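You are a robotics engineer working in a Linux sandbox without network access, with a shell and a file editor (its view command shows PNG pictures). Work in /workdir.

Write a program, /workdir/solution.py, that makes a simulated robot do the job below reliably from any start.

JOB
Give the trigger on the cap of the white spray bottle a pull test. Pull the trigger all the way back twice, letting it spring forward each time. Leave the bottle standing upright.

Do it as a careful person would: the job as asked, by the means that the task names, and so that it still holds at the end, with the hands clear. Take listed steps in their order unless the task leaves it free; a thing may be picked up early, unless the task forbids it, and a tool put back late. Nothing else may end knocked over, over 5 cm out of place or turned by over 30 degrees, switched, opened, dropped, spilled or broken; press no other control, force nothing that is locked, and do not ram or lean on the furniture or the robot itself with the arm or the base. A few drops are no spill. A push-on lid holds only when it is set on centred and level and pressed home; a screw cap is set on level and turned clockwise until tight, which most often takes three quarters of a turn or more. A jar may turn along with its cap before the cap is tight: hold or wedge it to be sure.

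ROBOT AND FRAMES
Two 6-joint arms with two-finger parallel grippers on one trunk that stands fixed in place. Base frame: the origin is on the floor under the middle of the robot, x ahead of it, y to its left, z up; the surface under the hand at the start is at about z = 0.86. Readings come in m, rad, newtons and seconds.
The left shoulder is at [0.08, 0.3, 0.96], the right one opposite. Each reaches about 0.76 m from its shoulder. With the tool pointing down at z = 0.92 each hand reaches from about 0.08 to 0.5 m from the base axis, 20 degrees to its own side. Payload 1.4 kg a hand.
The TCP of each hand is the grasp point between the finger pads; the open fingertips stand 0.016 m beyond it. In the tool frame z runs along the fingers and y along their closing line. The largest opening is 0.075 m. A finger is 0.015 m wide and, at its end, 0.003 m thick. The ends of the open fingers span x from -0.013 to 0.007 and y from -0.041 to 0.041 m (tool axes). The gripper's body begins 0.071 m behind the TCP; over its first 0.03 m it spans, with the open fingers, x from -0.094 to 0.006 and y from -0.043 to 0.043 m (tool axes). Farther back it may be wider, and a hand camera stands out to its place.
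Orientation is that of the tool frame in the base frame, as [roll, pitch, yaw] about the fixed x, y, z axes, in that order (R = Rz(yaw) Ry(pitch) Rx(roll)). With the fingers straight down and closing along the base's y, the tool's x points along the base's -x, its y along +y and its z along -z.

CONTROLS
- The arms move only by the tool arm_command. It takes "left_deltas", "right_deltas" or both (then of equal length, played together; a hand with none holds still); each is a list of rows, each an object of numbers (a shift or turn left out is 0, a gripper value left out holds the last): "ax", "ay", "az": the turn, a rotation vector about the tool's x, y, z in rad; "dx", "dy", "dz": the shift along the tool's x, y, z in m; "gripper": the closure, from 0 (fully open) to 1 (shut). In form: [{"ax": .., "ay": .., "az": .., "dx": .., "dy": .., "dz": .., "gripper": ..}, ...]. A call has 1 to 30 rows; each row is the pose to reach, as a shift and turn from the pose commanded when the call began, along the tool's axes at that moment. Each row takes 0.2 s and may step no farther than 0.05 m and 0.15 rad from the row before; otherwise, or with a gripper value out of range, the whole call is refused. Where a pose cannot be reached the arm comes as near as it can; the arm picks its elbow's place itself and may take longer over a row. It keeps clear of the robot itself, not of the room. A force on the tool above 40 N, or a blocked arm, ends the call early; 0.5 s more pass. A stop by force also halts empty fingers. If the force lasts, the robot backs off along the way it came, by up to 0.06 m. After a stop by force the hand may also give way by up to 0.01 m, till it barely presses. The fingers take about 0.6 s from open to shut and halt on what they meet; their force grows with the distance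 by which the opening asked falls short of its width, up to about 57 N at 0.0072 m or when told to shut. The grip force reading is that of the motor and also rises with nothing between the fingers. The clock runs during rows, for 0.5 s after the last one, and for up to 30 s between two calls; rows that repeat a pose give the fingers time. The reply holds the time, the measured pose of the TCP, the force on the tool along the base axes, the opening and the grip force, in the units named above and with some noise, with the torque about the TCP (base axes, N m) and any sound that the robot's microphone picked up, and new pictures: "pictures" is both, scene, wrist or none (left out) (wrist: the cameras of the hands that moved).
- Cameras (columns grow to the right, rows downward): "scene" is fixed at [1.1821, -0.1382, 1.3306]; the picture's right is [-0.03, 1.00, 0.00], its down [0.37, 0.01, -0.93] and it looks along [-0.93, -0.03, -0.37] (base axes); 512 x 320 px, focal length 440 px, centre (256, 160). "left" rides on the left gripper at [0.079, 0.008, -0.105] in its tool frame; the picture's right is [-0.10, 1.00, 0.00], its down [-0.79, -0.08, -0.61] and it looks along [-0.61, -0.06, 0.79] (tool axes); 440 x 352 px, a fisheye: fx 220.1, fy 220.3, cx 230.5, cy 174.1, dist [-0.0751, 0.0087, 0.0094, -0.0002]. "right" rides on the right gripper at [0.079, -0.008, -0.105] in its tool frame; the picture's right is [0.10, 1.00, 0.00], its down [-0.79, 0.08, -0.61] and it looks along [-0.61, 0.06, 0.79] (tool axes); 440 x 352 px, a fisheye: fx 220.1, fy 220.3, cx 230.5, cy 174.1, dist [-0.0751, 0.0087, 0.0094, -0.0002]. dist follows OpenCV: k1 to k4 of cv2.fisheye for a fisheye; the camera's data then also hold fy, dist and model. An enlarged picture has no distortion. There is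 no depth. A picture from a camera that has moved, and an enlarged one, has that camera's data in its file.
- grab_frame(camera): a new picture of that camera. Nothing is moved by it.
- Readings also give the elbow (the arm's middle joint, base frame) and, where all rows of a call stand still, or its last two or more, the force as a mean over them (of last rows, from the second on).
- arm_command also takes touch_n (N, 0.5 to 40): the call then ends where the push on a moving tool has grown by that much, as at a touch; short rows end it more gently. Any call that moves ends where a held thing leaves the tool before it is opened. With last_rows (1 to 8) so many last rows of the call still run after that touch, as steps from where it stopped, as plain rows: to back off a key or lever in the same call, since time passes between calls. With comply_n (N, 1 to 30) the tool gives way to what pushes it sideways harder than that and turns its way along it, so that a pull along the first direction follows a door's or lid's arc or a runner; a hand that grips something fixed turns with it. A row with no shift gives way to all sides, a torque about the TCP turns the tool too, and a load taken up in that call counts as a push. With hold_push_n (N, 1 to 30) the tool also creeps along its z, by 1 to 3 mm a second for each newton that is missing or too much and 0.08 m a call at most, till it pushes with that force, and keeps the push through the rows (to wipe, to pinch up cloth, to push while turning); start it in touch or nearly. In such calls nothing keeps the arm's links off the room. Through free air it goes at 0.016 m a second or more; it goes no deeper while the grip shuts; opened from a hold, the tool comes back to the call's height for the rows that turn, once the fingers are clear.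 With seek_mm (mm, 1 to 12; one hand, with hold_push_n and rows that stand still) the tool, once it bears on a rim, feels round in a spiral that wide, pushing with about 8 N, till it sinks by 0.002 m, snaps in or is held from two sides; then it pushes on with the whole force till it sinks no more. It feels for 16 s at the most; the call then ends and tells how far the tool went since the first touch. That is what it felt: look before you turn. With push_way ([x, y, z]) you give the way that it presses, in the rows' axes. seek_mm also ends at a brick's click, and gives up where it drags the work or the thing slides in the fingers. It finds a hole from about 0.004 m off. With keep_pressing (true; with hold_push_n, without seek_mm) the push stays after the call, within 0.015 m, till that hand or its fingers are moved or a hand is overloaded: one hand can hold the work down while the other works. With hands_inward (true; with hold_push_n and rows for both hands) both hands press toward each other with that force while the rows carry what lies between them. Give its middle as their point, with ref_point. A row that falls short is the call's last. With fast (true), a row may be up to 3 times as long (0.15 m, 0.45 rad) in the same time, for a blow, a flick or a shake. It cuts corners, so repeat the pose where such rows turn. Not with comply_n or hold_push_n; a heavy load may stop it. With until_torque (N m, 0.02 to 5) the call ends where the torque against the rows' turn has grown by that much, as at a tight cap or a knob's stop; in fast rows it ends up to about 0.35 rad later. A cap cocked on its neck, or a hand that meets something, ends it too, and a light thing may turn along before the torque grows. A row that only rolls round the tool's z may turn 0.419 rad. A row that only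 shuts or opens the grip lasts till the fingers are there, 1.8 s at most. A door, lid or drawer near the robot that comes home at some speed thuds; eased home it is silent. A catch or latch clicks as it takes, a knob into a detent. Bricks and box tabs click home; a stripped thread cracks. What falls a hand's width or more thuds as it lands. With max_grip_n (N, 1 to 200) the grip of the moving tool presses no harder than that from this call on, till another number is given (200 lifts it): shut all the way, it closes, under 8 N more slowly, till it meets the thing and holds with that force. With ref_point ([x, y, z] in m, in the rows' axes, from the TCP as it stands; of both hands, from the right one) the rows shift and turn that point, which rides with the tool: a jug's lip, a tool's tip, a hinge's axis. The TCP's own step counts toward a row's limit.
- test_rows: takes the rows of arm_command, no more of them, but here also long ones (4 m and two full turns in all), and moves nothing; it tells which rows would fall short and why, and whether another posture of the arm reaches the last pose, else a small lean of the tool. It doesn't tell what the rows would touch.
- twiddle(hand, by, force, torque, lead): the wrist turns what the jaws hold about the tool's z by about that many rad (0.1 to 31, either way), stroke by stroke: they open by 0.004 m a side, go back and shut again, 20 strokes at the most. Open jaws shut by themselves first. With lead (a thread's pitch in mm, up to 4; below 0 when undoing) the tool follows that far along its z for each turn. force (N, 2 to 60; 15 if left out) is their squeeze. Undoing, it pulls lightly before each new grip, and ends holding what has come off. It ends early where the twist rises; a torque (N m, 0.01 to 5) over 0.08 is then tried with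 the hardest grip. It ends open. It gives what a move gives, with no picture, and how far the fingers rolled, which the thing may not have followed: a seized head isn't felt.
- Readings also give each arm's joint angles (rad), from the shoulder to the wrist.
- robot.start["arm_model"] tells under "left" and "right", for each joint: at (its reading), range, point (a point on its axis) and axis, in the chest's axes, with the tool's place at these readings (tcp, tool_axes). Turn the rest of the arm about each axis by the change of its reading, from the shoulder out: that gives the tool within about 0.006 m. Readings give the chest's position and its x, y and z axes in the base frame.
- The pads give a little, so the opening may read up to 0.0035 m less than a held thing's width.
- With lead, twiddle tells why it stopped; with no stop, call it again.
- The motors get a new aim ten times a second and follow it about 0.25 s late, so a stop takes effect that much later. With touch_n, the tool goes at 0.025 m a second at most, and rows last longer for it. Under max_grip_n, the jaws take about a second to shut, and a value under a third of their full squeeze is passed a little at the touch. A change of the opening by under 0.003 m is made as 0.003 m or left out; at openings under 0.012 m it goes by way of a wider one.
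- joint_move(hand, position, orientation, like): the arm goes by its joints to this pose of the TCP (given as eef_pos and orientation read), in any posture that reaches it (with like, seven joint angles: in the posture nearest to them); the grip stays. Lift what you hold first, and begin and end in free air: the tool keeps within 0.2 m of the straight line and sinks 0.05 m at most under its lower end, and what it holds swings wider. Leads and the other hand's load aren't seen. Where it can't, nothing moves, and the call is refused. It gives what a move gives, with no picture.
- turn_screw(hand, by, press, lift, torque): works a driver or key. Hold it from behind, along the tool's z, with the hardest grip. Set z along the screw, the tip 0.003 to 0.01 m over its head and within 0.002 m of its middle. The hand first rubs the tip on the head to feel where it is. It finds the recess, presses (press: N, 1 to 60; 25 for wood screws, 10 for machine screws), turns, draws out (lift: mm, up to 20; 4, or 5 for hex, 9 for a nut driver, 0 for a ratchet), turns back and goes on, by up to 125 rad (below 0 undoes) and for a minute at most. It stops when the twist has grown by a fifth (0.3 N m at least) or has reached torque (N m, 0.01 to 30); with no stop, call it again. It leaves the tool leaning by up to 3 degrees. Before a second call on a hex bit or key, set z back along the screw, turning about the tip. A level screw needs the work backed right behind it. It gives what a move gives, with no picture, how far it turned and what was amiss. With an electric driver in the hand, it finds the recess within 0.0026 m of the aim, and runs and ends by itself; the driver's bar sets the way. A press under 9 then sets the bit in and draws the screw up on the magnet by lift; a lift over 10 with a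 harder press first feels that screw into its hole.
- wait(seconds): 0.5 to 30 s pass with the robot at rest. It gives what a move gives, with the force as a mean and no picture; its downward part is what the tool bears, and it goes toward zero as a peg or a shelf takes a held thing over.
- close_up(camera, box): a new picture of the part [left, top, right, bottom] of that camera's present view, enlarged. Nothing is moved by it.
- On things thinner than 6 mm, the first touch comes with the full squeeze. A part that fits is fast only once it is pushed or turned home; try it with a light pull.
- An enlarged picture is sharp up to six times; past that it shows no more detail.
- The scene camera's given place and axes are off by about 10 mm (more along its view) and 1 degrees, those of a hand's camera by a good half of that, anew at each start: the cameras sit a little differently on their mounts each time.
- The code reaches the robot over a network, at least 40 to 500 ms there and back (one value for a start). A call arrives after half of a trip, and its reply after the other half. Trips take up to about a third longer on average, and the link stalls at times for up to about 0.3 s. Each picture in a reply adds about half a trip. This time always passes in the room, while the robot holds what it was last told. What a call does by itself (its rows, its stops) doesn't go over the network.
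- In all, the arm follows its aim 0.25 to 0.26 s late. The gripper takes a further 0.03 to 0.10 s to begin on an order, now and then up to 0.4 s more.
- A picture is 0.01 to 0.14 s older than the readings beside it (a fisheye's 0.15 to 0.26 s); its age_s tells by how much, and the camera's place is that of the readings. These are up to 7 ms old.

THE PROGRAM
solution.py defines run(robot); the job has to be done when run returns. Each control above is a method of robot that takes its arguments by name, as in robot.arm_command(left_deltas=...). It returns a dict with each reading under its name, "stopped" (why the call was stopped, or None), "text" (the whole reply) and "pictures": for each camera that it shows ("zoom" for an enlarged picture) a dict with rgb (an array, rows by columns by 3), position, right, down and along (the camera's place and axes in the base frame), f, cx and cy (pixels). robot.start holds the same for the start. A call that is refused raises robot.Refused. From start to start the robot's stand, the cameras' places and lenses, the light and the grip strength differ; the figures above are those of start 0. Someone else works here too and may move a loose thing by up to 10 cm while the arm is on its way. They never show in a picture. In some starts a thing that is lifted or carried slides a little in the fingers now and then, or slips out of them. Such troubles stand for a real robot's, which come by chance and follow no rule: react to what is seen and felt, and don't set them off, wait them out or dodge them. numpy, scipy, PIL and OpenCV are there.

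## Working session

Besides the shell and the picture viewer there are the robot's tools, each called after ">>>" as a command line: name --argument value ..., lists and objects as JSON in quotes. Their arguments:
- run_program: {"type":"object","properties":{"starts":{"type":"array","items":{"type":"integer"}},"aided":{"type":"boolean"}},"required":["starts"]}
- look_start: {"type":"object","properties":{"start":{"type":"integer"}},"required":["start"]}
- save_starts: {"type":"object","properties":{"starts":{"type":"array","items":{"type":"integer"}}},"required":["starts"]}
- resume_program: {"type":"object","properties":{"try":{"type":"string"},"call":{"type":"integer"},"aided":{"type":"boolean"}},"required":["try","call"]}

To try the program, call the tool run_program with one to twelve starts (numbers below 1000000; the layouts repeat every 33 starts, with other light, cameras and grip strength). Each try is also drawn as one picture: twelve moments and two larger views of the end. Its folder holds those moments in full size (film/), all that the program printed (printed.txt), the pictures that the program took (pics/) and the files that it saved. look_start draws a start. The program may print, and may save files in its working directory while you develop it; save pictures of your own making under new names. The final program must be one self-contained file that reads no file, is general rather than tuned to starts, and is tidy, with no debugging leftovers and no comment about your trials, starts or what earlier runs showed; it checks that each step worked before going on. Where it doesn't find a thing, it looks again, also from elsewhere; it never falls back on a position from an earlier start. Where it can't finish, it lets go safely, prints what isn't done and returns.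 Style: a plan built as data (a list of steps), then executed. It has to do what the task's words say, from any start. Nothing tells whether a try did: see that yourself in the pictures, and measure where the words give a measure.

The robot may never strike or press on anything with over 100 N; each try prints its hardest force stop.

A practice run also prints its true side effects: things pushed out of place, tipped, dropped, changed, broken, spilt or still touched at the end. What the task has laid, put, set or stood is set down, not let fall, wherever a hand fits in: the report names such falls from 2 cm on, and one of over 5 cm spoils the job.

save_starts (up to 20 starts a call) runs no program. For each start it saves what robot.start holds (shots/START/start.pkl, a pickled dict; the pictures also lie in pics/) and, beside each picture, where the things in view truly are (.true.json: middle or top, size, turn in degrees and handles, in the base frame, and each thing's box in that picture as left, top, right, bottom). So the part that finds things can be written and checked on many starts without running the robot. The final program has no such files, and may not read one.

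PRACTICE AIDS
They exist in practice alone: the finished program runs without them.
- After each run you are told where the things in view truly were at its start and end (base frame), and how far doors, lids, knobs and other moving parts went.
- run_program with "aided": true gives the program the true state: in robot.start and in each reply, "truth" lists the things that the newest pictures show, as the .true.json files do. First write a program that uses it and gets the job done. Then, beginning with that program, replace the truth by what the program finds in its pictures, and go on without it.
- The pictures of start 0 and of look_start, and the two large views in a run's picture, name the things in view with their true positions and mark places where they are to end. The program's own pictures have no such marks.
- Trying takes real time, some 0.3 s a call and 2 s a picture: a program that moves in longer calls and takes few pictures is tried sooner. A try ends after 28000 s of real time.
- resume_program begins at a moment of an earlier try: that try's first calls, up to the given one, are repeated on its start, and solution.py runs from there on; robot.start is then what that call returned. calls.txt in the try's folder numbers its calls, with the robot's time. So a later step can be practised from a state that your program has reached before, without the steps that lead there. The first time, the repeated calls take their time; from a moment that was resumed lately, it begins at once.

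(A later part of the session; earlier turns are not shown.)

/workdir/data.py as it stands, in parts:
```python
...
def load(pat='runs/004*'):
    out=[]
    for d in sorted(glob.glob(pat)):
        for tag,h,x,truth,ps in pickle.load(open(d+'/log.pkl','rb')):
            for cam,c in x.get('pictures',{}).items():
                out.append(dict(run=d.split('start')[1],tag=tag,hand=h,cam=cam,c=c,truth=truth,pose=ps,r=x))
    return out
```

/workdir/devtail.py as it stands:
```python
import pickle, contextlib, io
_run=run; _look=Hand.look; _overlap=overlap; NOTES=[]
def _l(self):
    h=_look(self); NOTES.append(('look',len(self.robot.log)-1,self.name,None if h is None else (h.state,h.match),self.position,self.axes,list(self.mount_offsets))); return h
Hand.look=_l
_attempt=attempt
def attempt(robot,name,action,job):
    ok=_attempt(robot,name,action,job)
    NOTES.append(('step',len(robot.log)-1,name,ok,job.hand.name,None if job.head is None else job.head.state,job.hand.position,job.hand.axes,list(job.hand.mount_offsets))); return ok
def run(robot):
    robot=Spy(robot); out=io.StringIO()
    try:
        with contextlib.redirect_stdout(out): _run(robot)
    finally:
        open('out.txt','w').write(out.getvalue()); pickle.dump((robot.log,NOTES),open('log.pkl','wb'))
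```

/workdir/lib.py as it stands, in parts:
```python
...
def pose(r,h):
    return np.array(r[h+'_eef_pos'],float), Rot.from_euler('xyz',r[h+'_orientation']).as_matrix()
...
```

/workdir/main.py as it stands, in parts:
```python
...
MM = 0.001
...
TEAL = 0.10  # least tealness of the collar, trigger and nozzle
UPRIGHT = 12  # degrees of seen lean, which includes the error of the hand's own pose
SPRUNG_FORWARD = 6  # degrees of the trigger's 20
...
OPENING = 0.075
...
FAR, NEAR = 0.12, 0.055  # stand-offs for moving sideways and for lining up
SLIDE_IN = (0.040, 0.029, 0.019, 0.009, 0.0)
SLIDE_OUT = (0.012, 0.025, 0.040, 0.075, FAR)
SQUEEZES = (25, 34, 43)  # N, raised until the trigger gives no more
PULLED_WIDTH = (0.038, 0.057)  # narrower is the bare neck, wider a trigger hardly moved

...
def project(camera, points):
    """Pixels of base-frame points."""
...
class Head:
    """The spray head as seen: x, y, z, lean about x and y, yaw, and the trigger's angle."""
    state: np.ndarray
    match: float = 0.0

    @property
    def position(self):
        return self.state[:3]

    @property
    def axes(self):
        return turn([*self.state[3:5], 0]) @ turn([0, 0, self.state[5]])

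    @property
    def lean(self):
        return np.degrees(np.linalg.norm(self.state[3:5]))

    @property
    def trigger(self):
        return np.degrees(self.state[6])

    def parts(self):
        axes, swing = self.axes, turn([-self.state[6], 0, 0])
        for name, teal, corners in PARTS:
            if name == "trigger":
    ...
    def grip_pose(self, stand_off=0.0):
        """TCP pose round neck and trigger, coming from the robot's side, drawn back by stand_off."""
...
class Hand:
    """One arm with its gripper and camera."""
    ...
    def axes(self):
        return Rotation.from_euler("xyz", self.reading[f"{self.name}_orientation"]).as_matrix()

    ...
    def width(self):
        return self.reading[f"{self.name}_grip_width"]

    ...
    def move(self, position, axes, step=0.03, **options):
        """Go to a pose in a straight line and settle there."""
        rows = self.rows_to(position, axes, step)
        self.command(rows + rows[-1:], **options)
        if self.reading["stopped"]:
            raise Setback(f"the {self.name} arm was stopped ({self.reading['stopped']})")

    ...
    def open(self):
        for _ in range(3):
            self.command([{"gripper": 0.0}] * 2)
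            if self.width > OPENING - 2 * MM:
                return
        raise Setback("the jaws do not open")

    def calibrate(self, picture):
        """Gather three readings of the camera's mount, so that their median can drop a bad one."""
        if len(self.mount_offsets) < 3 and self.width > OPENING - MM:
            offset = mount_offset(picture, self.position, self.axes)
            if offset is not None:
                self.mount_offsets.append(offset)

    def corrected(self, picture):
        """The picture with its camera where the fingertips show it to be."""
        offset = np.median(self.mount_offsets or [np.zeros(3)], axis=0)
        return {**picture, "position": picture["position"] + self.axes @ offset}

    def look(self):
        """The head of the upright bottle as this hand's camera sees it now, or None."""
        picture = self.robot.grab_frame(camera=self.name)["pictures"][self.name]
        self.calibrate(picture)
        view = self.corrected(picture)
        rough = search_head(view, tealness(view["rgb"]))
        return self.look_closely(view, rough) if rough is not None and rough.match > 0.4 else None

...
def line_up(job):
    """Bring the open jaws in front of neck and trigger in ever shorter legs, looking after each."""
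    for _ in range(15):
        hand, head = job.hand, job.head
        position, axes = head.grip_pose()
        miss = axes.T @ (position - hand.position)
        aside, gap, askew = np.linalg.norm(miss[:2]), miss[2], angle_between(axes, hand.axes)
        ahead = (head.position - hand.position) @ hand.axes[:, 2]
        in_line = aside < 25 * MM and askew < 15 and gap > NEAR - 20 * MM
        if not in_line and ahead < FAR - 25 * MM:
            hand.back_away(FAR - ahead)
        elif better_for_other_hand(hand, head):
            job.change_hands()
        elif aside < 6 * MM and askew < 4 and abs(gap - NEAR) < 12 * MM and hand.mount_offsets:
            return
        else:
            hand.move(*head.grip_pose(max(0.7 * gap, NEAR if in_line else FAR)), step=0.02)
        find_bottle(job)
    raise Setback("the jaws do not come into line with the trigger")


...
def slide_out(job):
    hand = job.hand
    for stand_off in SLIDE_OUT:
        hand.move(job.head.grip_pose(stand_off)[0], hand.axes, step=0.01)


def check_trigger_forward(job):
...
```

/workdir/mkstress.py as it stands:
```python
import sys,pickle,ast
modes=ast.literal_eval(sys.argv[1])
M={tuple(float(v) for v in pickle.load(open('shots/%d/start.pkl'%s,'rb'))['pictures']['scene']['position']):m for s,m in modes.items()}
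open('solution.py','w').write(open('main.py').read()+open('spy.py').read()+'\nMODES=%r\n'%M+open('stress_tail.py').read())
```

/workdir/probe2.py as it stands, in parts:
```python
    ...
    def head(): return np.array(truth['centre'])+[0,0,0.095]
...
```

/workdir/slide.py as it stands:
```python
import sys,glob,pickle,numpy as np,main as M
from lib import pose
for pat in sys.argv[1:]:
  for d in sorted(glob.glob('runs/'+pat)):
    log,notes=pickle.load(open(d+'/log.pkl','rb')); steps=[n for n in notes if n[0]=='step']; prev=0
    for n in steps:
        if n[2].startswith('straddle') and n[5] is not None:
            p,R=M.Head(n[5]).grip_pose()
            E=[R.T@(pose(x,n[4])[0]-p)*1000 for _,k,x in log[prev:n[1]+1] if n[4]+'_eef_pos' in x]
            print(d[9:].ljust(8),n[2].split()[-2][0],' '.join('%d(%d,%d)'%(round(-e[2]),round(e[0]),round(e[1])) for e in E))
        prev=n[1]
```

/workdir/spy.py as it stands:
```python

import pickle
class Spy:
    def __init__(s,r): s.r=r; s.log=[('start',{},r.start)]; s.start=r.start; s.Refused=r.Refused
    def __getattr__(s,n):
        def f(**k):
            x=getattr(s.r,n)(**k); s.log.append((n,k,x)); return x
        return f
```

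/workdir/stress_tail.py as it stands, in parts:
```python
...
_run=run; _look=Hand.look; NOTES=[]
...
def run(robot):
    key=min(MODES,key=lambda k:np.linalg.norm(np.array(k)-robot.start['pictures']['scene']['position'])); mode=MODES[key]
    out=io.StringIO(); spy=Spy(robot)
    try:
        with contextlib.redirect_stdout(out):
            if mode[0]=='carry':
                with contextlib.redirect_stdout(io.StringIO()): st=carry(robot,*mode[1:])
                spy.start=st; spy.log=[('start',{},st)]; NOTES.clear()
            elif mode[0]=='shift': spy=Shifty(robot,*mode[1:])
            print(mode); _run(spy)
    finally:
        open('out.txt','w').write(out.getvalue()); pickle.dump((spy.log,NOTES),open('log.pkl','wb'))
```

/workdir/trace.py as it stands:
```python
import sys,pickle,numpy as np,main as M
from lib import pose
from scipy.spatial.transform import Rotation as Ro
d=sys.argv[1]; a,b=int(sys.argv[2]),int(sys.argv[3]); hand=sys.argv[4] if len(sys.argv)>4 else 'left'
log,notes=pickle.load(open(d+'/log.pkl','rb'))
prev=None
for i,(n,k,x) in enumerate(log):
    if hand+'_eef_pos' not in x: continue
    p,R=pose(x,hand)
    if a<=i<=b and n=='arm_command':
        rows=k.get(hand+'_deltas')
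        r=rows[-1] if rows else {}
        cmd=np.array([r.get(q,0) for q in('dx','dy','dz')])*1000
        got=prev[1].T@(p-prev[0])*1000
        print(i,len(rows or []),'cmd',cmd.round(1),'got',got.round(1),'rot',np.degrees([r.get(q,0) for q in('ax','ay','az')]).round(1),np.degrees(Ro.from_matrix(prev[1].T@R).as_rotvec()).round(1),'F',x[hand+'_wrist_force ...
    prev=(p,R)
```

View /workdir/cal.png

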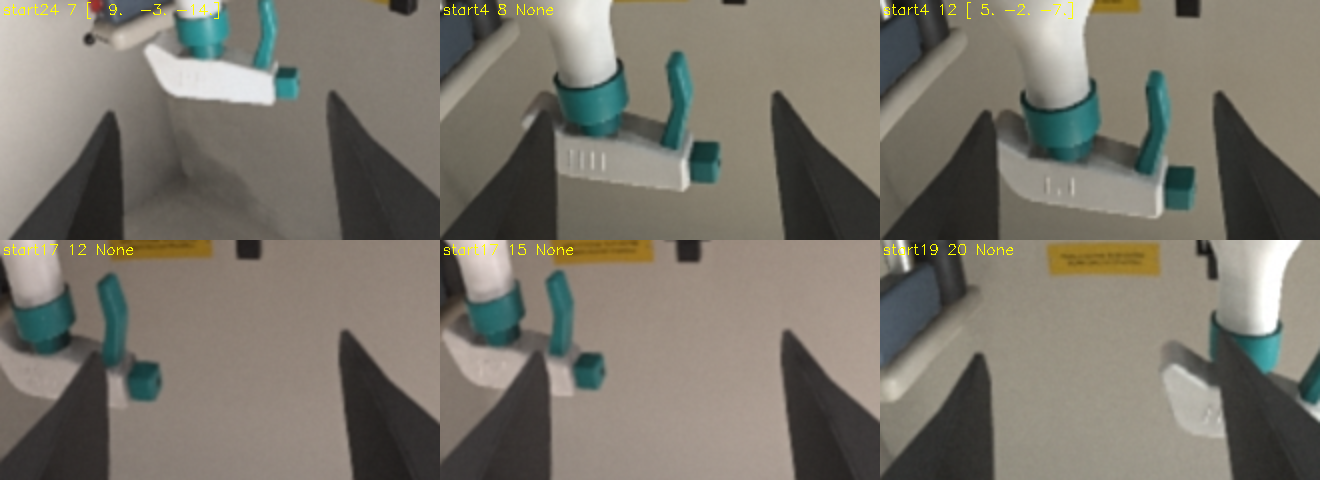

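```bash
cd /workdir && python - <<'E'
s=open('main.py').read()
def rep(a,b):
    global s
    assert s.count(a)==1,(a,s.count(a)); s=s.replace(a,b)
rep('''    def calibrate(self, picture):
        """Gather three readings of the camera's mount, so that their median can drop a bad one."""
        if len(self.mount_offsets) < 3 and self.width > OPENING - MM:
''','''    @property
    def mount(self):
        return np.median(self.mount_offsets or [np.zeros(3)], axis=0)

    @property
    def mount_votes(self):
        return sum(np.linalg.norm(offset - self.mount) < 3 * MM for offset in self.mount_offsets)

    def calibrate(self, picture):
        """Measure the camera's mount until three pictures agree; a dark background can mislead one."""
        if self.mount_votes < 3 and self.width > OPENING - MM:
''')
rep('''        offset = np.median(self.mount_offsets or [np.zeros(3)], axis=0)
        return {**picture, "position": picture["position"] + self.axes @ offset}''','''        return {**picture, "position": picture["position"] + self.axes @ self.mount}''')
rep('abs(gap - NEAR) < 12 * MM and hand.mount_offsets:','abs(gap - NEAR) < 12 * MM and hand.mount_votes > 1:')
rep('UPRIGHT = 12 ','UPRIGHT = 15 ')
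open('main.py','w').write(s)
t=open('stress_tail.py').read()
t=t.replace("            print(mode); _run(spy)","""            elif mode[0]=='blind':
                Hand.look_closely=lambda *a: None
                Hand.look=lambda self: None
            print(mode); _run(spy)""")
open('stress_tail.py','w').write(t)
E
python mkstress.py "{26:('blind',),27:('none',),29:('none',),30:('none',),31:('none',),33:('none',),34:('none',),35:('none',)}" && python -c "import solution"
```

```text
(no output)
```

>>> run_program --starts '[26,27,29,34,35]'

```text
start 26: the program ran to its end; ended at 141 s after 75 calls; force stops 0; side effects: none; picture: runs/013_start26/film.png
truly, at the start (base frame, m): spray bottle trigger middle [0.59, -0.011, 1.085], turned to -0.0 degrees (shut 0.0, open 20.0); spray bottle middle [0.59, -0.047, 0.995], turned -90.0 degrees; new carriage bolt middle [0.74, 0.473, 0.868], turned -90.0 degrees; new carriage bolt middle [0.74, 0.507, 0.868], turned -90.0 degrees; top supply drawer middle [0.602, 0.601, 0.713], slid to 0.0 (shut 0.0, open 0.36); new carriage bolt middle [0.74, 0.541, 0.868], turned -90.0 degrees; menu board middle [0.494, -0.37, 0.469], turned -90.0 degrees; new carriage bolt middle [0.74, 0.575, 0.868], turned -90.0 degrees
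truly, at the end (base frame, m): spray bottle trigger middle [0.59, -0.011, 1.085], turned to -0.0 degrees (shut 0.0, open 20.0); spray bottle middle [0.59, -0.047, 0.995], turned -90.0 degrees; stop button middle [0.787, -0.255, 0.935], slid to 0.0 (shut 0.0, open 0.005)
truly, parts that move: spray bottle trigger turns from 0 (shut) to 20 (open) degrees: -0 at the start, -0 to -0 on the way, -0 at the end; top supply drawer slides from 0 (shut) to 360 (open) mm: 0 at the start, 0 to 0 on the way, 0 at the end; stop button slides from 0 (shut) to 5 (open) mm: 0 at the start, 0 to 0 on the way, 0 at the end

start 27: the program ran to its end; ended at 94 s after 67 calls; force stops 0; side effects: none; picture: runs/013_start27/film.png
truly, at the start (base frame, m): spray bottle trigger middle [0.59, -0.011, 1.085], turned to -0.0 degrees (shut 0.0, open 20.0); spray bottle middle [0.59, -0.047, 0.995], turned -90.0 degrees; new carriage bolt middle [0.74, 0.473, 0.868], turned -90.0 degrees; new carriage bolt middle [0.74, 0.507, 0.868], turned -90.0 degrees; stop button middle [0.787, -0.255, 0.935], slid to 0.0 (shut 0.0, open 0.005); top supply drawer middle [0.602, 0.601, 0.713], slid to 0.0 (shut 0.0, open 0.36); start button middle [0.787, -0.195, 0.926], slid to -0.0 (shut 0.0, open 0.003); new carriage bolt middle [0.74, 0.541, 0.868], turned -90.0 degrees; menu board middle [0.494, -0.37, 0.469], turned -90.0 degrees; new carriage bolt middle [0.74, 0.575, 0.868], turned -90.0 degrees
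truly, at the end (base frame, m): spray bottle trigger middle [0.594, -0.01, 1.085], turned to -0.0 degrees (shut 0.0, open 20.0); spray bottle middle [0.593, -0.046, 0.995], turned -92.0 degrees; stop button middle [0.787, -0.255, 0.935], slid to 0.0 (shut 0.0, open 0.005); start button middle [0.787, -0.195, 0.926], slid to -0.0 (shut 0.0, open 0.003); menu board middle [0.494, -0.37, 0.469], turned -90.0 degrees
truly, parts that move: spray bottle trigger turns from 0 (shut) to 20 (open) degrees: -0 at the start, -0 to 20 on the way, -0 at the end; stop button slides from 0 (shut) to 5 (open) mm: 0 at the start, 0 to 0 on the way, 0 at the end; top supply drawer slides from 0 (shut) to 360 (open) mm: 0 at the start, 0 to 0 on the way, 0 at the end; start button slides from 0 (shut) to 3 (open) mm: -0 at the start, -0 to -0 on the way, -0 at the end; second hold-down clamp turns from 0 (shut) to 90 (open) degrees: 0 at the start, 0 to 0 on the way, 0 at the end; router power switch turns from 0 (shut) to 90 (open) degrees: 0 at the start, 0 to 0 on the way, 0 at the end; program dial turns from 0 (shut) to 90 (open) degrees: 0 at the start, 0 to 0 on the way, 0 at the end; first clamp stud slides from 0 (shut) to 3 (open) mm: 0 at the start, 0 to 0 on the way, 0 at the end

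start 29: the program ran to its end; ended at 108 s after 65 calls; force stops 0; side effects: none; picture: runs/013_start29/film.png
truly, at the start (base frame, m): spray bottle trigger middle [0.59, -0.011, 1.085], turned to -0.0 degrees (shut 0.0, open 20.0); spray bottle middle [0.59, -0.047, 0.995], turned -90.0 degrees; new carriage bolt middle [0.74, 0.473, 0.868], turned -90.0 degrees; new carriage bolt middle [0.74, 0.507, 0.868], turned -90.0 degrees; top supply drawer middle [0.602, 0.601, 0.713], slid to 0.0 (shut 0.0, open 0.36); new carriage bolt middle [0.74, 0.541, 0.868], turned -90.0 degrees; new carriage bolt middle [0.74, 0.575, 0.868], turned -90.0 degrees
truly, at the end (base frame, m): spray bottle trigger middle [0.596, -0.008, 1.085], turned to -0.0 degrees (shut 0.0, open 20.0); spray bottle middle [0.594, -0.044, 0.995], turned -93.0 degrees; stop button middle [0.787, -0.255, 0.935], slid to 0.0 (shut 0.0, open 0.005); start button middle [0.787, -0.195, 0.926], slid to -0.0 (shut 0.0, open 0.003)
truly, parts that move: spray bottle trigger turns from 0 (shut) to 20 (open) degrees: -0 at the start, -0 to 20 on the way, -0 at the end; top supply drawer slides from 0 (shut) to 360 (open) mm: 0 at the start, 0 to 0 on the way, 0 at the end; stop button slides from 0 (shut) to 5 (open) mm: 0 at the start, 0 to 0 on the way, 0 at the end; second hold-down clamp turns from 0 (shut) to 90 (open) degrees: 0 at the start, 0 to 0 on the way, 0 at the end; program dial turns from 0 (shut) to 90 (open) degrees: 0 at the start, 0 to 0 on the way, 0 at the end; first clamp stud slides from 0 (shut) to 3 (open) mm: 0 at the start, 0 to 0 on the way, 0 at the end; first hold-down clamp turns from 0 (shut) to 90 (open) degrees: 0 at the start, 0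 to 0 on the way, 0 at the end; start button slides from 0 (shut) to 3 (open) mm: -0 at the start, -0 to -0 on the way, -0 at the end

start 34: the program ran to its end; ended at 87 s after 66 calls; force stops 0; side effects: none; picture: runs/013_start34/film.png
truly, at the start (base frame, m): spray bottle trigger middle [0.54, -0.011, 1.085], turned to -0.0 degrees (shut 0.0, open 20.0); spray bottle middle [0.54, -0.047, 0.995], turned -90.0 degrees; new carriage bolt middle [0.69, 0.473, 0.868], turned -90.0 degrees; start button middle [0.737, -0.195, 0.926], slid to -0.0 (shut 0.0, open 0.003); new carriage bolt middle [0.69, 0.507, 0.868], turned -90.0 degrees; new carriage bolt middle [0.69, 0.541, 0.868], turned -90.0 degrees; top supply drawer middle [0.552, 0.601, 0.713], slid to 0.0 (shut 0.0, open 0.36); new carriage bolt middle [0.69, 0.575, 0.868], turned -90.0 degrees; program dial middle [0.8, -0.249, 0.932], turned to 0.0 degrees (shut 0.0, open 90.0); router power switch middle [0.8, -0.195, 0.932], turned to 0.0 degrees (shut 0.0, open 90.0); oil tin middle [0.82, 0.445, 0.89], turned -90.0 degrees
truly, at the end (base frame, m): spray bottle trigger middle [0.545, -0.009, 1.085], turned to -0.0 degrees (shut 0.0, open 20.0); spray bottle middle [0.543, -0.046, 0.995], turned -93.0 degrees; stop button middle [0.737, -0.255, 0.935], slid to 0.0 (shut 0.0, open 0.005); program dial middle [0.8, -0.249, 0.932], turned to 0.0 degrees (shut 0.0, open 90.0); new carriage bolt middle [0.69, 0.473, 0.868], turned -90.0 degrees; new carriage bolt middle [0.69, 0.507, 0.868], turned -90.0 degrees
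truly, parts that move: spray bottle trigger turns from 0 (shut) to 20 (open) degrees: -0 at the start, -0 to 20 on the way, -0 at the end; start button slides from 0 (shut) to 3 (open) mm: -0 at the start, -0 to -0 on the way, -0 at the end; top supply drawer slides from 0 (shut) to 360 (open) mm: 0 at the start, 0 to 0 on the way, 0 at the end; program dial turns from 0 (shut) to 90 (open) degrees: 0 at the start, 0 to 0 on the way, 0 at the end; router power switch turns from 0 (shut) to 90 (open) degrees: 0 at the start, 0 to 0 on the way, 0 at the end; stop button slides from 0 (shut) to 5 (open) mm: 0 at the start, 0 to 0 on the way, 0 at the end; second hold-down clamp turns from 0 (shut) to 90 (open) degrees: 0 at the start, 0 to 0 on the way, 0 at the end; first clamp stud slides from 0 (shut) to 3 (open) mm: 0 at the start, 0 to 0 on the way, 0 at the end

start 35: the program ran to its end; ended at 97 s after 72 calls; force stops 0; side effects: none; picture: runs/013_start35/film.png
truly, at the start (base frame, m): spray bottle trigger middle [0.64, -0.061, 1.085], turned to -0.0 degrees (shut 0.0, open 20.0); spray bottle middle [0.64, -0.097, 0.995], turned -90.0 degrees; top supply drawer middle [0.652, 0.551, 0.713], slid to 0.0 (shut 0.0, open 0.36); new carriage bolt middle [0.79, 0.423, 0.868], turned -90.0 degrees; new carriage bolt middle [0.79, 0.457, 0.868], turned -90.0 degrees; new carriage bolt middle [0.79, 0.491, 0.868], turned -90.0 degrees
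truly, at the end (base frame, m): spray bottle trigger middle [0.647, -0.06, 1.085], turned to -0.0 degrees (shut 0.0, open 20.0); spray bottle middle [0.644, -0.096, 0.995], turned -95.0 degrees; stop button middle [0.837, -0.305, 0.935], slid to 0.0 (shut 0.0, open 0.005)
truly, parts that move: spray bottle trigger turns from 0 (shut) to 20 (open) degrees: -0 at the start, -0 to 20 on the way, -0 at the end; top supply drawer slides from 0 (shut) to 360 (open) mm: 0 at the start, 0 to 0 on the way, 0 at the end; stop button slides from 0 (shut) to 5 (open) mm: 0 at the start, 0 to 0 on the way, 0 at the end; start button slides from 0 (shut) to 3 (open) mm: -0 at the start, -0 to -0 on the way, -0 at the end; first clamp stud slides from 0 (shut) to 3 (open) mm: 0 at the start, 0 to 0 on the way, 0 at the end; first hold-down clamp turns from 0 (shut) to 90 (open) degrees: 0 at the start, 0 to 0 on the way, 0 at the end; program dial turns from 0 (shut) to 90 (open) degrees: 0 at the start, 0 to 0 on the way, 0 at the end
```

```bash
cd /workdir && cut -c1-260 runs/013_start26/out.txt | tail -3; python report.py '013_start2[79]' '013_start3*' | cut -c1-420; python slide.py '013*'; python trace.py runs/013_start35 18 36
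```

```text
could not find the bottle for the first pull: no upright spray bottle is in sight
could not find the bottle for the first pull: no upright spray bottle is in sight
not done: find the bottle for the first pull; line up for the first pull; straddle neck and trigger for the first pull; pull the trigger back a first time; release the first pull; slide the fingers out after the first pull; check that the trigger sprang forwar
013_start27 l looks 11/11 minmatch 0.91 cal 3/12 dev 2.4 err[-0.7 -0.7  0.7] err[-0.8  0.8  0.6] ov 0.58 n12 w[52.5,52.4,52.7,52.5] clicks 2 trig 0.9,0.4 ('none',) / bottle seen standing, 4 degrees from the vertical / done
013_start29 l looks 11/11 minmatch 0.92 cal 3/12 dev 1.2 err[ 0.3 -0.4 -0.2] err[ 0.5 -0.1  0.2] ov 0.49 n10 w[51.3,51.3,50.8,50.8] clicks 2 trig 0.6,0.4 ('none',) / bottle seen standing, 2 degrees from the vertical / done
013_start34 l looks 11/11 minmatch 0.93 cal 3/12 dev 1.6 err[ 0.6  1.1 -0.2] err[-0.3 -0.1  0.2] ov 0.59 n10 w[52.4,52.2,51.9,51.9] clicks 2 trig 0.1,0.3 ('none',) / bottle seen standing, 2 degrees from the vertical / done
013_start35 l looks 12/12 minmatch 0.91 cal 3/13 dev 2.6 err[-0.4  0.4  0.3] err[ 0.5 -0.8 -0.2] ov 0.72 n10 w[52.3,52.1,51.7,51.4] clicks 2 trig 0.7,0.8 ('none',) / bottle seen standing, 6 degrees from the vertical / done
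start27  f 40(-4,-2) 39(-2,-1) 30(2,1) 18(0,-1) 8(1,1) -1(-1,-1)
start27  s 40(-4,-1) 39(-2,0) 30(3,1) 20(-2,-1) 9(1,-1) -1(-1,1)
start29  f 40(0,0) 28(0,0) 19(-1,-1) 10(0,1) 0(0,0)
start29  s 39(0,0) 30(0,-1) 19(0,1) 10(0,0) 0(1,0)
start34  f 40(-3,-1) 29(0,0) 19(0,0) 9(0,-1) 0(1,1)
start34  s 40(-2,0) 29(1,1) 19(-1,-1) 9(0,0) 0(0,0)
start35  f 39(0,-1) 29(0,1) 19(0,0) 9(0,-1) 0(0,0)
start35  s 40(0,1) 29(-1,0) 19(0,-1) 9(-1,1) 0(1,-1)
19 3 cmd [-1.2  0.7 32. ] got [-2.3  0.8 31.4] rot [-1.5 -0.2  0.2] [-1.2 -0.3  0.2] F [-5.0, 5.1, 0.1] w 0.075 q [0.752, 0.564, 0.0, 1.538, -0.504, 2.093, 0.105] None
23 3 cmd [ 0.7 -0.7 20.5] got [ 0.6 -0.2 20.1] rot [-0.7 -0.1 -0.2] [-0.7  0.   0. ] F [-5.7, 4.4, -1.0] w 0.075 q [0.737, 0.637, 0.0, 1.421, -0.459, 2.091, 0.105] None
27 4 cmd [-0.1 -0.2 16. ] got [-0.4 -1.1 16.6] rot [0. 0. 0.] [-0.1 -0.  -0.1] F [-6.8, 4.4, -0.4] w 0.075 q [0.723, 0.696, 0.0, 1.321, -0.421, 2.077, 0.103] None
28 3 cmd [ 0.1  0.8 10.4] got [ 0.1  1.5 10.4] rot [0. 0. 0.] [-0.1 -0.   0. ] F [-5.1, 4.2, -1.3] w 0.075 q [0.71, 0.735, 0.0, 1.258, -0.398, 2.066, 0.103] None
29 3 cmd [-0.2 -0.8 10. ] got [-0.1 -0.6 10.2] rot [0. 0. 0.] [0. 0. 0.] F [-5.0, 3.9, -0.9] w 0.075 q [0.703, 0.777, 0.0, 1.189, -0.368, 2.058, 0.103] None
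30 3 cmd [-0.3 -0.4  9.8] got [-0.3 -1.8  9.6] rot [0. 0. 0.] [ 0.2  0.  -0.1] F [-7.2, 4.6, -1.0] w 0.075 q [0.696, 0.819, 0.0, 1.112, -0.335, 2.051, 0.103] None
31 3 cmd [-0.1  1.4  9.2] got [-0.5  1.8  9.5] rot [0. 0. 0.] [-0.2 -0.   0.1] F [-6.3, 4.9, -1.8] w 0.075 q [0.686, 0.857, 0.0, 1.044, -0.305, 2.04, 0.103] None
32 3 cmd [0 0 0] got [ 0.4 -2.1  0.6] rot [0. 0. 0.] [ 0.5  0.1 -0.9] F [-4.0, 2.8, -0.5] w 0.0523 q [0.686, 0.862, 0.0, 1.035, -0.302, 2.032, 0.119] None
33 3 cmd [0 0 0] got [0.1 0.  0. ] rot [0. 0. 0.] [0. 0. 0.] F [-4.7, 3.4, -0.1] w 0.0521 q [0.686, 0.862, 0.0, 1.035, -0.302, 2.032, 0.119] None
34 2 cmd [0 0 0] got [-0.3  2.2  0.4] rot [0. 0. 0.] [-0.4 -0.1  0.8] F [-4.5, 2.9, 0.2] w 0.075 q [0.684, 0.862, 0.0, 1.033, -0.302, 2.039, 0.105] None
35 3 cmd [  0.4  -0.4 -13.3] got [18.3  2.1 -8.8] rot [0. 0. 0.] [-0.1  1.4  0.7] F [6.0, -5.4, -1.3] w 0.075 q [0.691, 0.834, 0.0, 1.131, -0.344, 2.044, 0.105] None
36 4 cmd [-17.2  -2.2 -17.9] got [-22.1  -1.9 -17.9] rot [0. 0. 0.] [ 0.  -0.7 -0.4] F [6.6, -3.2, -0.5] w 0.075 q [0.707, 0.749, 0.0, 1.203, -0.342, 2.061, 0.105] None
```

```bash
cd /workdir && cat > dip.py <<'E'
import sys,glob,pickle,numpy as np,main as M
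from lib import pose
for pat in sys.argv[1:]:
  for d in sorted(glob.glob('runs/'+pat)):
    log,notes=pickle.load(open(d+'/log.pkl','rb')); steps=[n for n in notes if n[0]=='step']; prev=0; s=''
    for n in steps:
        if n[2].startswith('slide') and n[5] is not None:
            p,R=M.Head(n[5]).grip_pose()
            E=[R.T@(pose(x,n[4])[0]-p)*1000 for _,k,x in log[prev:n[1]+1] if n[4]+'_eef_pos' in x]
            s+=' | '+' '.join('%d(%d,%d)'%(round(-e[2]),round(e[0]),round(e[1])) for e in E[:3])
        prev=n[1]
    print(d[5:].ljust(12),s)
E
python dip.py '009*' '010*' '013*'; python - <<'E'
import cv2,glob
f=sorted(glob.glob('/workdir/runs/013_start35/film/*'));print(f)
im=cv2.imread(f[0]);print(im.shape)
E
```

```text
009_start19   | -2(-1,0) 6(16,1) 26(-1,0) | 0(-1,-2) 7(20,3) 25(-7,-1)
009_start24   | -1(1,-1) 8(16,2) 24(-6,0) | -1(0,0) 7(17,1) 24(-8,1)
009_start3    | -2(-2,0) 8(20,2) 25(-8,-1) | -2(0,3) 9(17,0) 25(-5,-1)
009_start7    | -1(2,0) 8(10,0) 25(-3,-1) | -2(-1,1) 8(14,0) 25(-6,-1)
010_start10   | -1(1,-1) 7(9,-1) 25(-2,1) | -1(2,-1) 8(11,-1) 24(-5,-1)
010_start11   | -2(-1,0) 9(18,1) 24(-7,0) | -1(-2,1) 8(18,2) 26(-8,-2)
010_start13   | -2(0,-1) 8(17,1) 24(-9,-1) | 0(-1,-2) 8(13,2) 24(-3,0)
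010_start16   | -1(1,0) 9(13,0) 24(-8,-2) | -1(0,0) 8(14,-1) 25(-6,-1)
010_start20   | -1(1,0) 8(16,1) 24(-8,-2) | -1(3,-1) 7(11,4) 26(-2,-1)
010_start21   | 0(0,-1) 7(21,-1) 25(-8,1) | 0(1,1) 7(21,-1) 25(-7,1)
010_start22   | -1(-1,-1) 8(16,3) 24(-6,-1) | -1(1,1) 8(11,0) 25(-2,-1)
010_start25   | -1(1,-1) 8(14,0) 25(-7,-1) | -1(1,0) 9(12,1) 24(-4,0)
010_start5    | -2(0,2) 8(16,1) 26(-8,-1) | -1(1,2) 8(16,1) 23(-8,-1)
010_start9    | -2(0,0) 10(17,1) 23(-7,-1) | -3(-1,2) 10(20,0) 23(-9,-1)
013_start26  
013_start27   | -2(0,-1) 8(15,2) 26(-7,-1) | -1(-1,-1) 9(15,2) 23(-6,-1)
013_start29   | -1(-1,-1) 8(15,1) 25(-6,-1) | -1(1,0) 7(15,1) 25(-8,0)
013_start34   | -2(-1,0) 9(14,3) 24(-7,-2) | -1(0,0) 7(11,1) 26(-5,-1)
013_start35   | -1(0,1) 8(18,3) 25(-5,0) | -1(1,-1) 8(20,3) 24(-7,0)
['/workdir/runs/013_start35/film/00_0s.png', '/workdir/runs/013_start35/film/01_12s.png', '/workdir/runs/013_start35/film/02_19s.png', '/workdir/runs/013_start35/film/03_30s.png', '/workdir/runs/013_start35/film/04_36s.png', '/workdir/runs/013_start35/film/05_47s.png', '/workdir/runs/013_start35/film/06_53s.png', '/workdir/runs/013_start35/film/07_66s.png', '/workdir/runs/013_start35/film/08_71s.png', '/workdir/runs/013_start35/film/09_83s.png', '/workdir/runs/013_start35/film/10_90s.png', '/workdir/runs/013_start35/film/11_97s.png']
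(400, 640, 3)
```

```bash
cd /workdir && python - <<'E'
import pickle,numpy as np,cv2,main as M
# silhouette of the bottle's shoulder in a calibrated wrist close-up, laid on the plane through the neck axis
log,notes=pickle.load(open('runs/013_start35/log.pkl','rb'))
n=[n for n in notes if n[0]=='look'][3]; i=n[1]
while log[i][0]!='grab_frame': i-=1
c=dict(log[i][2]['pictures']['left']); c['position']=c['position']+n[5]@np.median(n[6],0); h=M.Head(n[3][0])
ys,zs=np.meshgrid(np.arange(-70,70,.2),np.arange(70,-90,-.2))
P=np.stack([0*ys,ys,zs],-1).reshape(-1,3)*1e-3@h.axes.T+h.position
uv=M.project(c,P).reshape(*ys.shape,2).astype(np.float32)-.5
im=cv2.remap(c['rgb'],uv[...,0],uv[...,1],cv2.INTER_CUBIC)
for z in range(-80,70,10): cv2.line(im,(0,(70-z)*5),(699,(70-z)*5),(255,0,0),1); cv2.putText(im,str(z),(2,(70-z)*5-2),0,.5,(255,255,0),1)
for y in (-23,0,52): cv2.line(im,((y+70)*5,0),((y+70)*5,799),(0,0,255),1)
cv2.imwrite('t.png',im[...,::-1])
E
```

```text
(no output)
```

View /workdir/t.png

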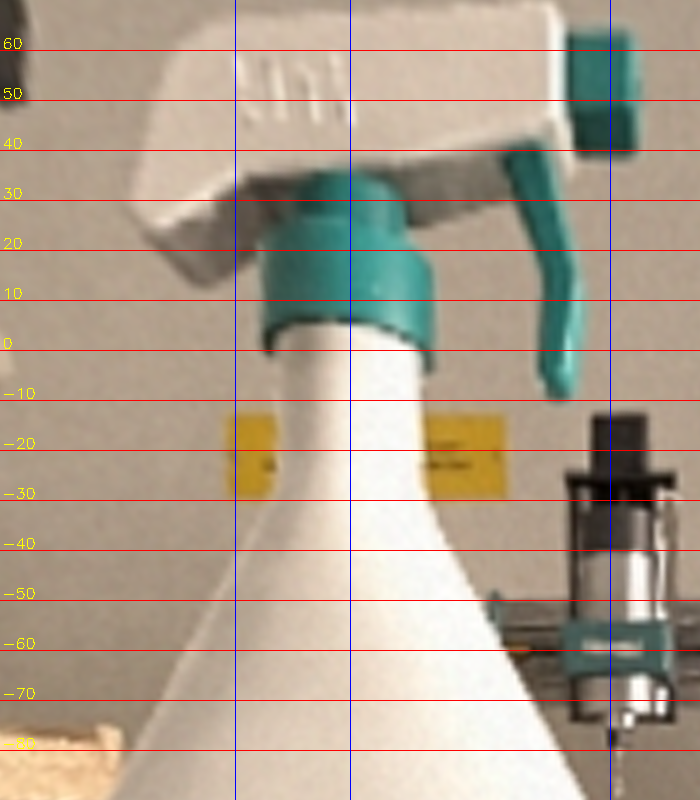

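```bash
cd /workdir && python - <<'E'
import pickle,glob,numpy as np
w=[pickle.load(open(f,'rb'))[h+'_grip_width'] for f in glob.glob('shots/*/start.pkl') for h in('left','right')]
print(min(w),max(w))
w=[x[h+'_grip_width'] for f in glob.glob('runs/01[0-3]*/log.pkl') for n,k,x in pickle.load(open(f,'rb'))[0] for h in ('left','right') if x.get(h+'_grip_width',0)>0.06]
print(min(w),max(w))
s=open('main.py').read()
def rep(a,b):
    global s
    assert s.count(a)==1,(a,s.count(a)); s=s.replace(a,b)
rep('''SLIDE_OUT = (0.012, 0.025, 0.040, 0.075, FAR)
''','''SLIDE_OUT = (0.012, 0.025, 0.040, 0.075, FAR)
REVERSAL_DIP = 0.007  # friction makes the hand dip as it turns from going in to coming out
''')
rep('''    hand = job.hand
    for stand_off in SLIDE_OUT:
        hand.move(job.head.grip_pose(stand_off)[0], hand.axes, step=0.01)
''','''    hand = job.hand
    for stand_off in SLIDE_OUT:
        rise = REVERSAL_DIP if stand_off == SLIDE_OUT[0] else 0
        hand.move(job.head.grip_pose(stand_off)[0] + [0, 0, rise], hand.axes, step=0.01)
''')
rep('''    @property
    def grip_force(self):''','''    @property
    def is_open(self):
        return self.width > OPENING - 2 * MM

    @property
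    def grip_force(self):''')
rep('if self.width > OPENING - 2 * MM:\n                return','if self.is_open:\n                return')
rep('and self.width > OPENING - MM:','and self.is_open:')
open('main.py','w').write(s)
E
cat main.py spy.py devtail.py > solution.py; python -c "import solution"
```

```text
0.0749 0.0751
0.0745 0.0751
```

>>> run_program --starts '[30,31,36,37,38,39]'

```text
start 30: the program ran to its end; ended at 103 s after 68 calls; force stops 0; side effects: none; picture: runs/014_start30/film.png
truly, at the start (base frame, m): spray bottle trigger middle [0.59, -0.011, 1.085], turned to -0.0 degrees (shut 0.0, open 20.0); spray bottle middle [0.59, -0.047, 0.995], turned -90.0 degrees; new carriage bolt middle [0.74, 0.473, 0.868], turned -90.0 degrees; new carriage bolt middle [0.74, 0.507, 0.868], turned -90.0 degrees; top supply drawer middle [0.602, 0.601, 0.713], slid to 0.0 (shut 0.0, open 0.36); start button middle [0.787, -0.195, 0.926], slid to -0.0 (shut 0.0, open 0.003); new carriage bolt middle [0.74, 0.541, 0.868], turned -90.0 degrees; new carriage bolt middle [0.74, 0.575, 0.868], turned -90.0 degrees
truly, at the end (base frame, m): spray bottle trigger middle [0.59, -0.01, 1.085], turned to -0.0 degrees (shut 0.0, open 20.0); spray bottle middle [0.591, -0.047, 0.995], turned -88.0 degrees; stop button middle [0.787, -0.255, 0.935], slid to 0.0 (shut 0.0, open 0.005)
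truly, parts that move: spray bottle trigger turns from 0 (shut) to 20 (open) degrees: -0 at the start, -0 to 20 on the way, -0 at the end; top supply drawer slides from 0 (shut) to 360 (open) mm: 0 at the start, 0 to 0 on the way, 0 at the end; start button slides from 0 (shut) to 3 (open) mm: -0 at the start, -0 to -0 on the way, -0 at the end; stop button slides from 0 (shut) to 5 (open) mm: 0 at the start, 0 to 0 on the way, 0 at the end; second hold-down clamp turns from 0 (shut) to 90 (open) degrees: 0 at the start, 0 to 0 on the way, 0 at the end; program dial turns from 0 (shut) to 90 (open) degrees: 0 at the start, 0 to 0 on the way, 0 at the end; first clamp stud slides from 0 (shut) to 3 (open) mm: 0 at the start, 0 to 0 on the way, 0 at the end

start 31: the program ran to its end; ended at 98 s after 68 calls; force stops 0; side effects: none; picture: runs/014_start31/film.png
truly, at the start (base frame, m): spray bottle trigger middle [0.59, -0.011, 1.085], turned to -0.0 degrees (shut 0.0, open 20.0); spray bottle middle [0.59, -0.047, 0.995], turned -90.0 degrees; new carriage bolt middle [0.74, 0.473, 0.868], turned -90.0 degrees; new carriage bolt middle [0.74, 0.507, 0.868], turned -90.0 degrees; stop button middle [0.787, -0.255, 0.935], slid to 0.0 (shut 0.0, open 0.005); top supply drawer middle [0.602, 0.601, 0.713], slid to 0.0 (shut 0.0, open 0.36); start button middle [0.787, -0.195, 0.926], slid to -0.0 (shut 0.0, open 0.003); new carriage bolt middle [0.74, 0.541, 0.868], turned -90.0 degrees; new carriage bolt middle [0.74, 0.575, 0.868], turned -90.0 degrees
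truly, at the end (base frame, m): spray bottle trigger middle [0.596, -0.01, 1.085], turned to -0.0 degrees (shut 0.0, open 20.0); spray bottle middle [0.593, -0.047, 0.995], turned -94.0 degrees; stop button middle [0.787, -0.255, 0.935], slid to 0.0 (shut 0.0, open 0.005); start button middle [0.787, -0.195, 0.926], slid to -0.0 (shut 0.0, open 0.003)
truly, parts that move: spray bottle trigger turns from 0 (shut) to 20 (open) degrees: -0 at the start, -0 to 20 on the way, -0 at the end; stop button slides from 0 (shut) to 5 (open) mm: 0 at the start, 0 to 0 on the way, 0 at the end; top supply drawer slides from 0 (shut) to 360 (open) mm: 0 at the start, 0 to 0 on the way, 0 at the end; start button slides from 0 (shut) to 3 (open) mm: -0 at the start, -0 to -0 on the way, -0 at the end; second hold-down clamp turns from 0 (shut) to 90 (open) degrees: 0 at the start, 0 to 0 on the way, 0 at the end; router power switch turns from 0 (shut) to 90 (open) degrees: 0 at the start, 0 to 0 on the way, 0 at the end; program dial turns from 0 (shut) to 90 (open) degrees: 0 at the start, 0 to 0 on the way, 0 at the end; first clamp stud slides from 0 (shut) to 3 (open) mm: 0 at the start, 0 to 0 on the way, 0 at the end

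start 36: the program ran to its end; ended at 88 s after 68 calls; force stops 0; side effects: none; picture: runs/014_start36/film.png
truly, at the start (base frame, m): spray bottle trigger middle [0.59, -0.061, 1.085], turned to -0.0 degrees (shut 0.0, open 20.0); spray bottle middle [0.59, -0.097, 0.995], turned -90.0 degrees; new carriage bolt middle [0.74, 0.423, 0.868], turned -90.0 degrees; top supply drawer middle [0.602, 0.551, 0.713], slid to 0.0 (shut 0.0, open 0.36); new carriage bolt middle [0.74, 0.457, 0.868], turned -90.0 degrees; new carriage bolt middle [0.74, 0.491, 0.868], turned -90.0 degrees; start button middle [0.787, -0.245, 0.926], slid to -0.0 (shut 0.0, open 0.003); new carriage bolt middle [0.74, 0.525, 0.868], turned -90.0 degrees
truly, at the end (base frame, m): spray bottle trigger middle [0.595, -0.061, 1.085], turned to -0.0 degrees (shut 0.0, open 20.0); spray bottle middle [0.593, -0.098, 0.995], turned -93.0 degrees; stop button middle [0.787, -0.305, 0.935], slid to 0.0 (shut 0.0, open 0.005); new carriage bolt middle [0.74, 0.423, 0.868], turned -90.0 degrees; new carriage bolt middle [0.74, 0.457, 0.868], turned -90.0 degrees
truly, parts that move: spray bottle trigger turns from 0 (shut) to 20 (open) degrees: -0 at the start, -0 to 20 on the way, -0 at the end; top supply drawer slides from 0 (shut) to 360 (open) mm: 0 at the start, 0 to 0 on the way, 0 at the end; start button slides from 0 (shut) to 3 (open) mm: -0 at the start, -0 to -0 on the way, -0 at the end; stop button slides from 0 (shut) to 5 (open) mm: 0 at the start, 0 to 0 on the way, 0 at the end; second hold-down clamp turns from 0 (shut) to 90 (open) degrees: 0 at the start, 0 to 0 on the way, 0 at the end; program dial turns from 0 (shut) to 90 (open) degrees: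 0 at the start, 0 to 0 on the way, 0 at the end; first clamp stud slides from 0 (shut) to 3 (open) mm: 0 at the start, 0 to 0 on the way, 0 at the end

start 37: the program ran to its end; ended at 98 s after 70 calls; force stops 0; side effects: none; picture: runs/014_start37/film.png
truly, at the start (base frame, m): spray bottle trigger middle [0.54, -0.011, 1.085], turned to -0.0 degrees (shut 0.0, open 20.0); spray bottle middle [0.54, -0.047, 0.995], turned -90.0 degrees; new carriage bolt middle [0.69, 0.473, 0.868], turned -90.0 degrees; new carriage bolt middle [0.69, 0.507, 0.868], turned -90.0 degrees; start button middle [0.737, -0.195, 0.926], slid to -0.0 (shut 0.0, open 0.003); new carriage bolt middle [0.69, 0.541, 0.868], turned -90.0 degrees; top supply drawer middle [0.552, 0.601, 0.713], slid to 0.0 (shut 0.0, open 0.36); new carriage bolt middle [0.69, 0.575, 0.868], turned -90.0 degrees; program dial middle [0.8, -0.249, 0.932], turned to 0.0 degrees (shut 0.0, open 90.0); router power switch middle [0.8, -0.195, 0.932], turned to 0.0 degrees (shut 0.0, open 90.0); oil tin middle [0.82, 0.445, 0.89], turned -90.0 degrees
truly, at the end (base frame, m): spray bottle trigger middle [0.545, -0.007, 1.085], turned to -0.0 degrees (shut 0.0, open 20.0); spray bottle middle [0.544, -0.044, 0.995], turned -93.0 degrees; stop button middle [0.737, -0.255, 0.935], slid to 0.0 (shut 0.0, open 0.005); program dial middle [0.8, -0.249, 0.932], turned to 0.0 degrees (shut 0.0, open 90.0); new carriage bolt middle [0.69, 0.473, 0.868], turned -90.0 degrees; new carriage bolt middle [0.69, 0.507, 0.868], turned -90.0 degrees
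truly, parts that move: spray bottle trigger turns from 0 (shut) to 20 (open) degrees: -0 at the start, -0 to 20 on the way, -0 at the end; start button slides from 0 (shut) to 3 (open) mm: -0 at the start, -0 to -0 on the way, -0 at the end; top supply drawer slides from 0 (shut) to 360 (open) mm: 0 at the start, 0 to 0 on the way, 0 at the end; program dial turns from 0 (shut) to 90 (open) degrees: 0 at the start, 0 to 0 on the way, 0 at the end; router power switch turns from 0 (shut) to 90 (open) degrees: 0 at the start, 0 to 0 on the way, 0 at the end; stop button slides from 0 (shut) to 5 (open) mm: 0 at the start, 0 to 0 on the way, 0 at the end; second hold-down clamp turns from 0 (shut) to 90 (open) degrees: 0 at the start, 0 to 0 on the way, 0 at the end; first clamp stud slides from 0 (shut) to 3 (open) mm: 0 at the start, 0 to 0 on the way, 0 at the end

start 38: the program ran to its end; ended at 94 s after 64 calls; force stops 0; side effects: none; picture: runs/014_start38/film.png
truly, at the start (base frame, m): spray bottle trigger middle [0.59, -0.011, 1.085], turned to -0.0 degrees (shut 0.0, open 20.0); spray bottle middle [0.59, -0.047, 0.995], turned -90.0 degrees; new carriage bolt middle [0.74, 0.473, 0.868], turned -90.0 degrees; new carriage bolt middle [0.74, 0.507, 0.868], turned -90.0 degrees; top supply drawer middle [0.602, 0.601, 0.713], slid to 0.0 (shut 0.0, open 0.36); start button middle [0.787, -0.195, 0.926], slid to -0.0 (shut 0.0, open 0.003); new carriage bolt middle [0.74, 0.541, 0.868], turned -90.0 degrees; new carriage bolt middle [0.74, 0.575, 0.868], turned -90.0 degrees
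truly, at the end (base frame, m): spray bottle trigger middle [0.598, -0.011, 1.085], turned to -0.0 degrees (shut 0.0, open 20.0); spray bottle middle [0.594, -0.047, 0.995], turned -95.0 degrees; stop button middle [0.787, -0.255, 0.935], slid to 0.0 (shut 0.0, open 0.005); new carriage bolt middle [0.74, 0.473, 0.868], turned -90.0 degrees
truly, parts that move: spray bottle trigger turns from 0 (shut) to 20 (open) degrees: -0 at the start, -0 to 20 on the way, -0 at the end; top supply drawer slides from 0 (shut) to 360 (open) mm: 0 at the start, 0 to 0 on the way, 0 at the end; start button slides from 0 (shut) to 3 (open) mm: -0 at the start, -0 to -0 on the way, -0 at the end; stop button slides from 0 (shut) to 5 (open) mm: 0 at the start, 0 to 0 on the way, 0 at the end; second hold-down clamp turns from 0 (shut) to 90 (open) degrees: 0 at the start, 0 to 0 on the way, 0 at the end; program dial turns from 0 (shut) to 90 (open) degrees: 0 at the start, 0 to 0 on the way, 0 at the end; first clamp stud slides from 0 (shut) to 3 (open) mm: 0 at the start, 0 to 0 on the way, 0 at the end

start 39: the program ran to its end; ended at 90 s after 68 calls; force stops 0; side effects: none; picture: runs/014_start39/film.png
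truly, at the start (base frame, m): spray bottle trigger middle [0.59, -0.061, 1.085], turned to -0.0 degrees (shut 0.0, open 20.0); spray bottle middle [0.59, -0.097, 0.995], turned -90.0 degrees; new carriage bolt middle [0.74, 0.423, 0.868], turned -90.0 degrees; top supply drawer middle [0.602, 0.551, 0.713], slid to 0.0 (shut 0.0, open 0.36); new carriage bolt middle [0.74, 0.457, 0.868], turned -90.0 degrees; new carriage bolt middle [0.74, 0.491, 0.868], turned -90.0 degrees; start button middle [0.787, -0.245, 0.926], slid to -0.0 (shut 0.0, open 0.003); new carriage bolt middle [0.74, 0.525, 0.868], turned -90.0 degrees
truly, at the end (base frame, m): spray bottle trigger middle [0.59, -0.062, 1.085], turned to -0.0 degrees (shut 0.0, open 20.0); spray bottle middle [0.591, -0.099, 0.995], turned -90.0 degrees; stop button middle [0.787, -0.305, 0.935], slid to 0.0 (shut 0.0, open 0.005); new carriage bolt middle [0.74, 0.423, 0.868], turned -90.0 degrees; new carriage bolt middle [0.74, 0.457, 0.868], turned -90.0 degrees
truly, parts that move: spray bottle trigger turns from 0 (shut) to 20 (open) degrees: -0 at the start, -0 to 20 on the way, -0 at the end; top supply drawer slides from 0 (shut) to 360 (open) mm: 0 at the start, 0 to 0 on the way, 0 at the end; start button slides from 0 (shut) to 3 (open) mm: -0 at the start, -0 to -0 on the way, -0 at the end; stop button slides from 0 (shut) to 5 (open) mm: 0 at the start, 0 to 0 on the way, 0 at the end; second hold-down clamp turns from 0 (shut) to 90 (open) degrees: 0 at the start, 0 to 0 on the way, 0 at the end; program dial turns from 0 (shut) to 90 (open) degrees: 0 at the start, 0 to 0 on the way, 0 at the end; first clamp stud slides from 0 (shut) to 3 (open) mm: 0 at the start, 0 to 0 on the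 way, 0 at the end
```

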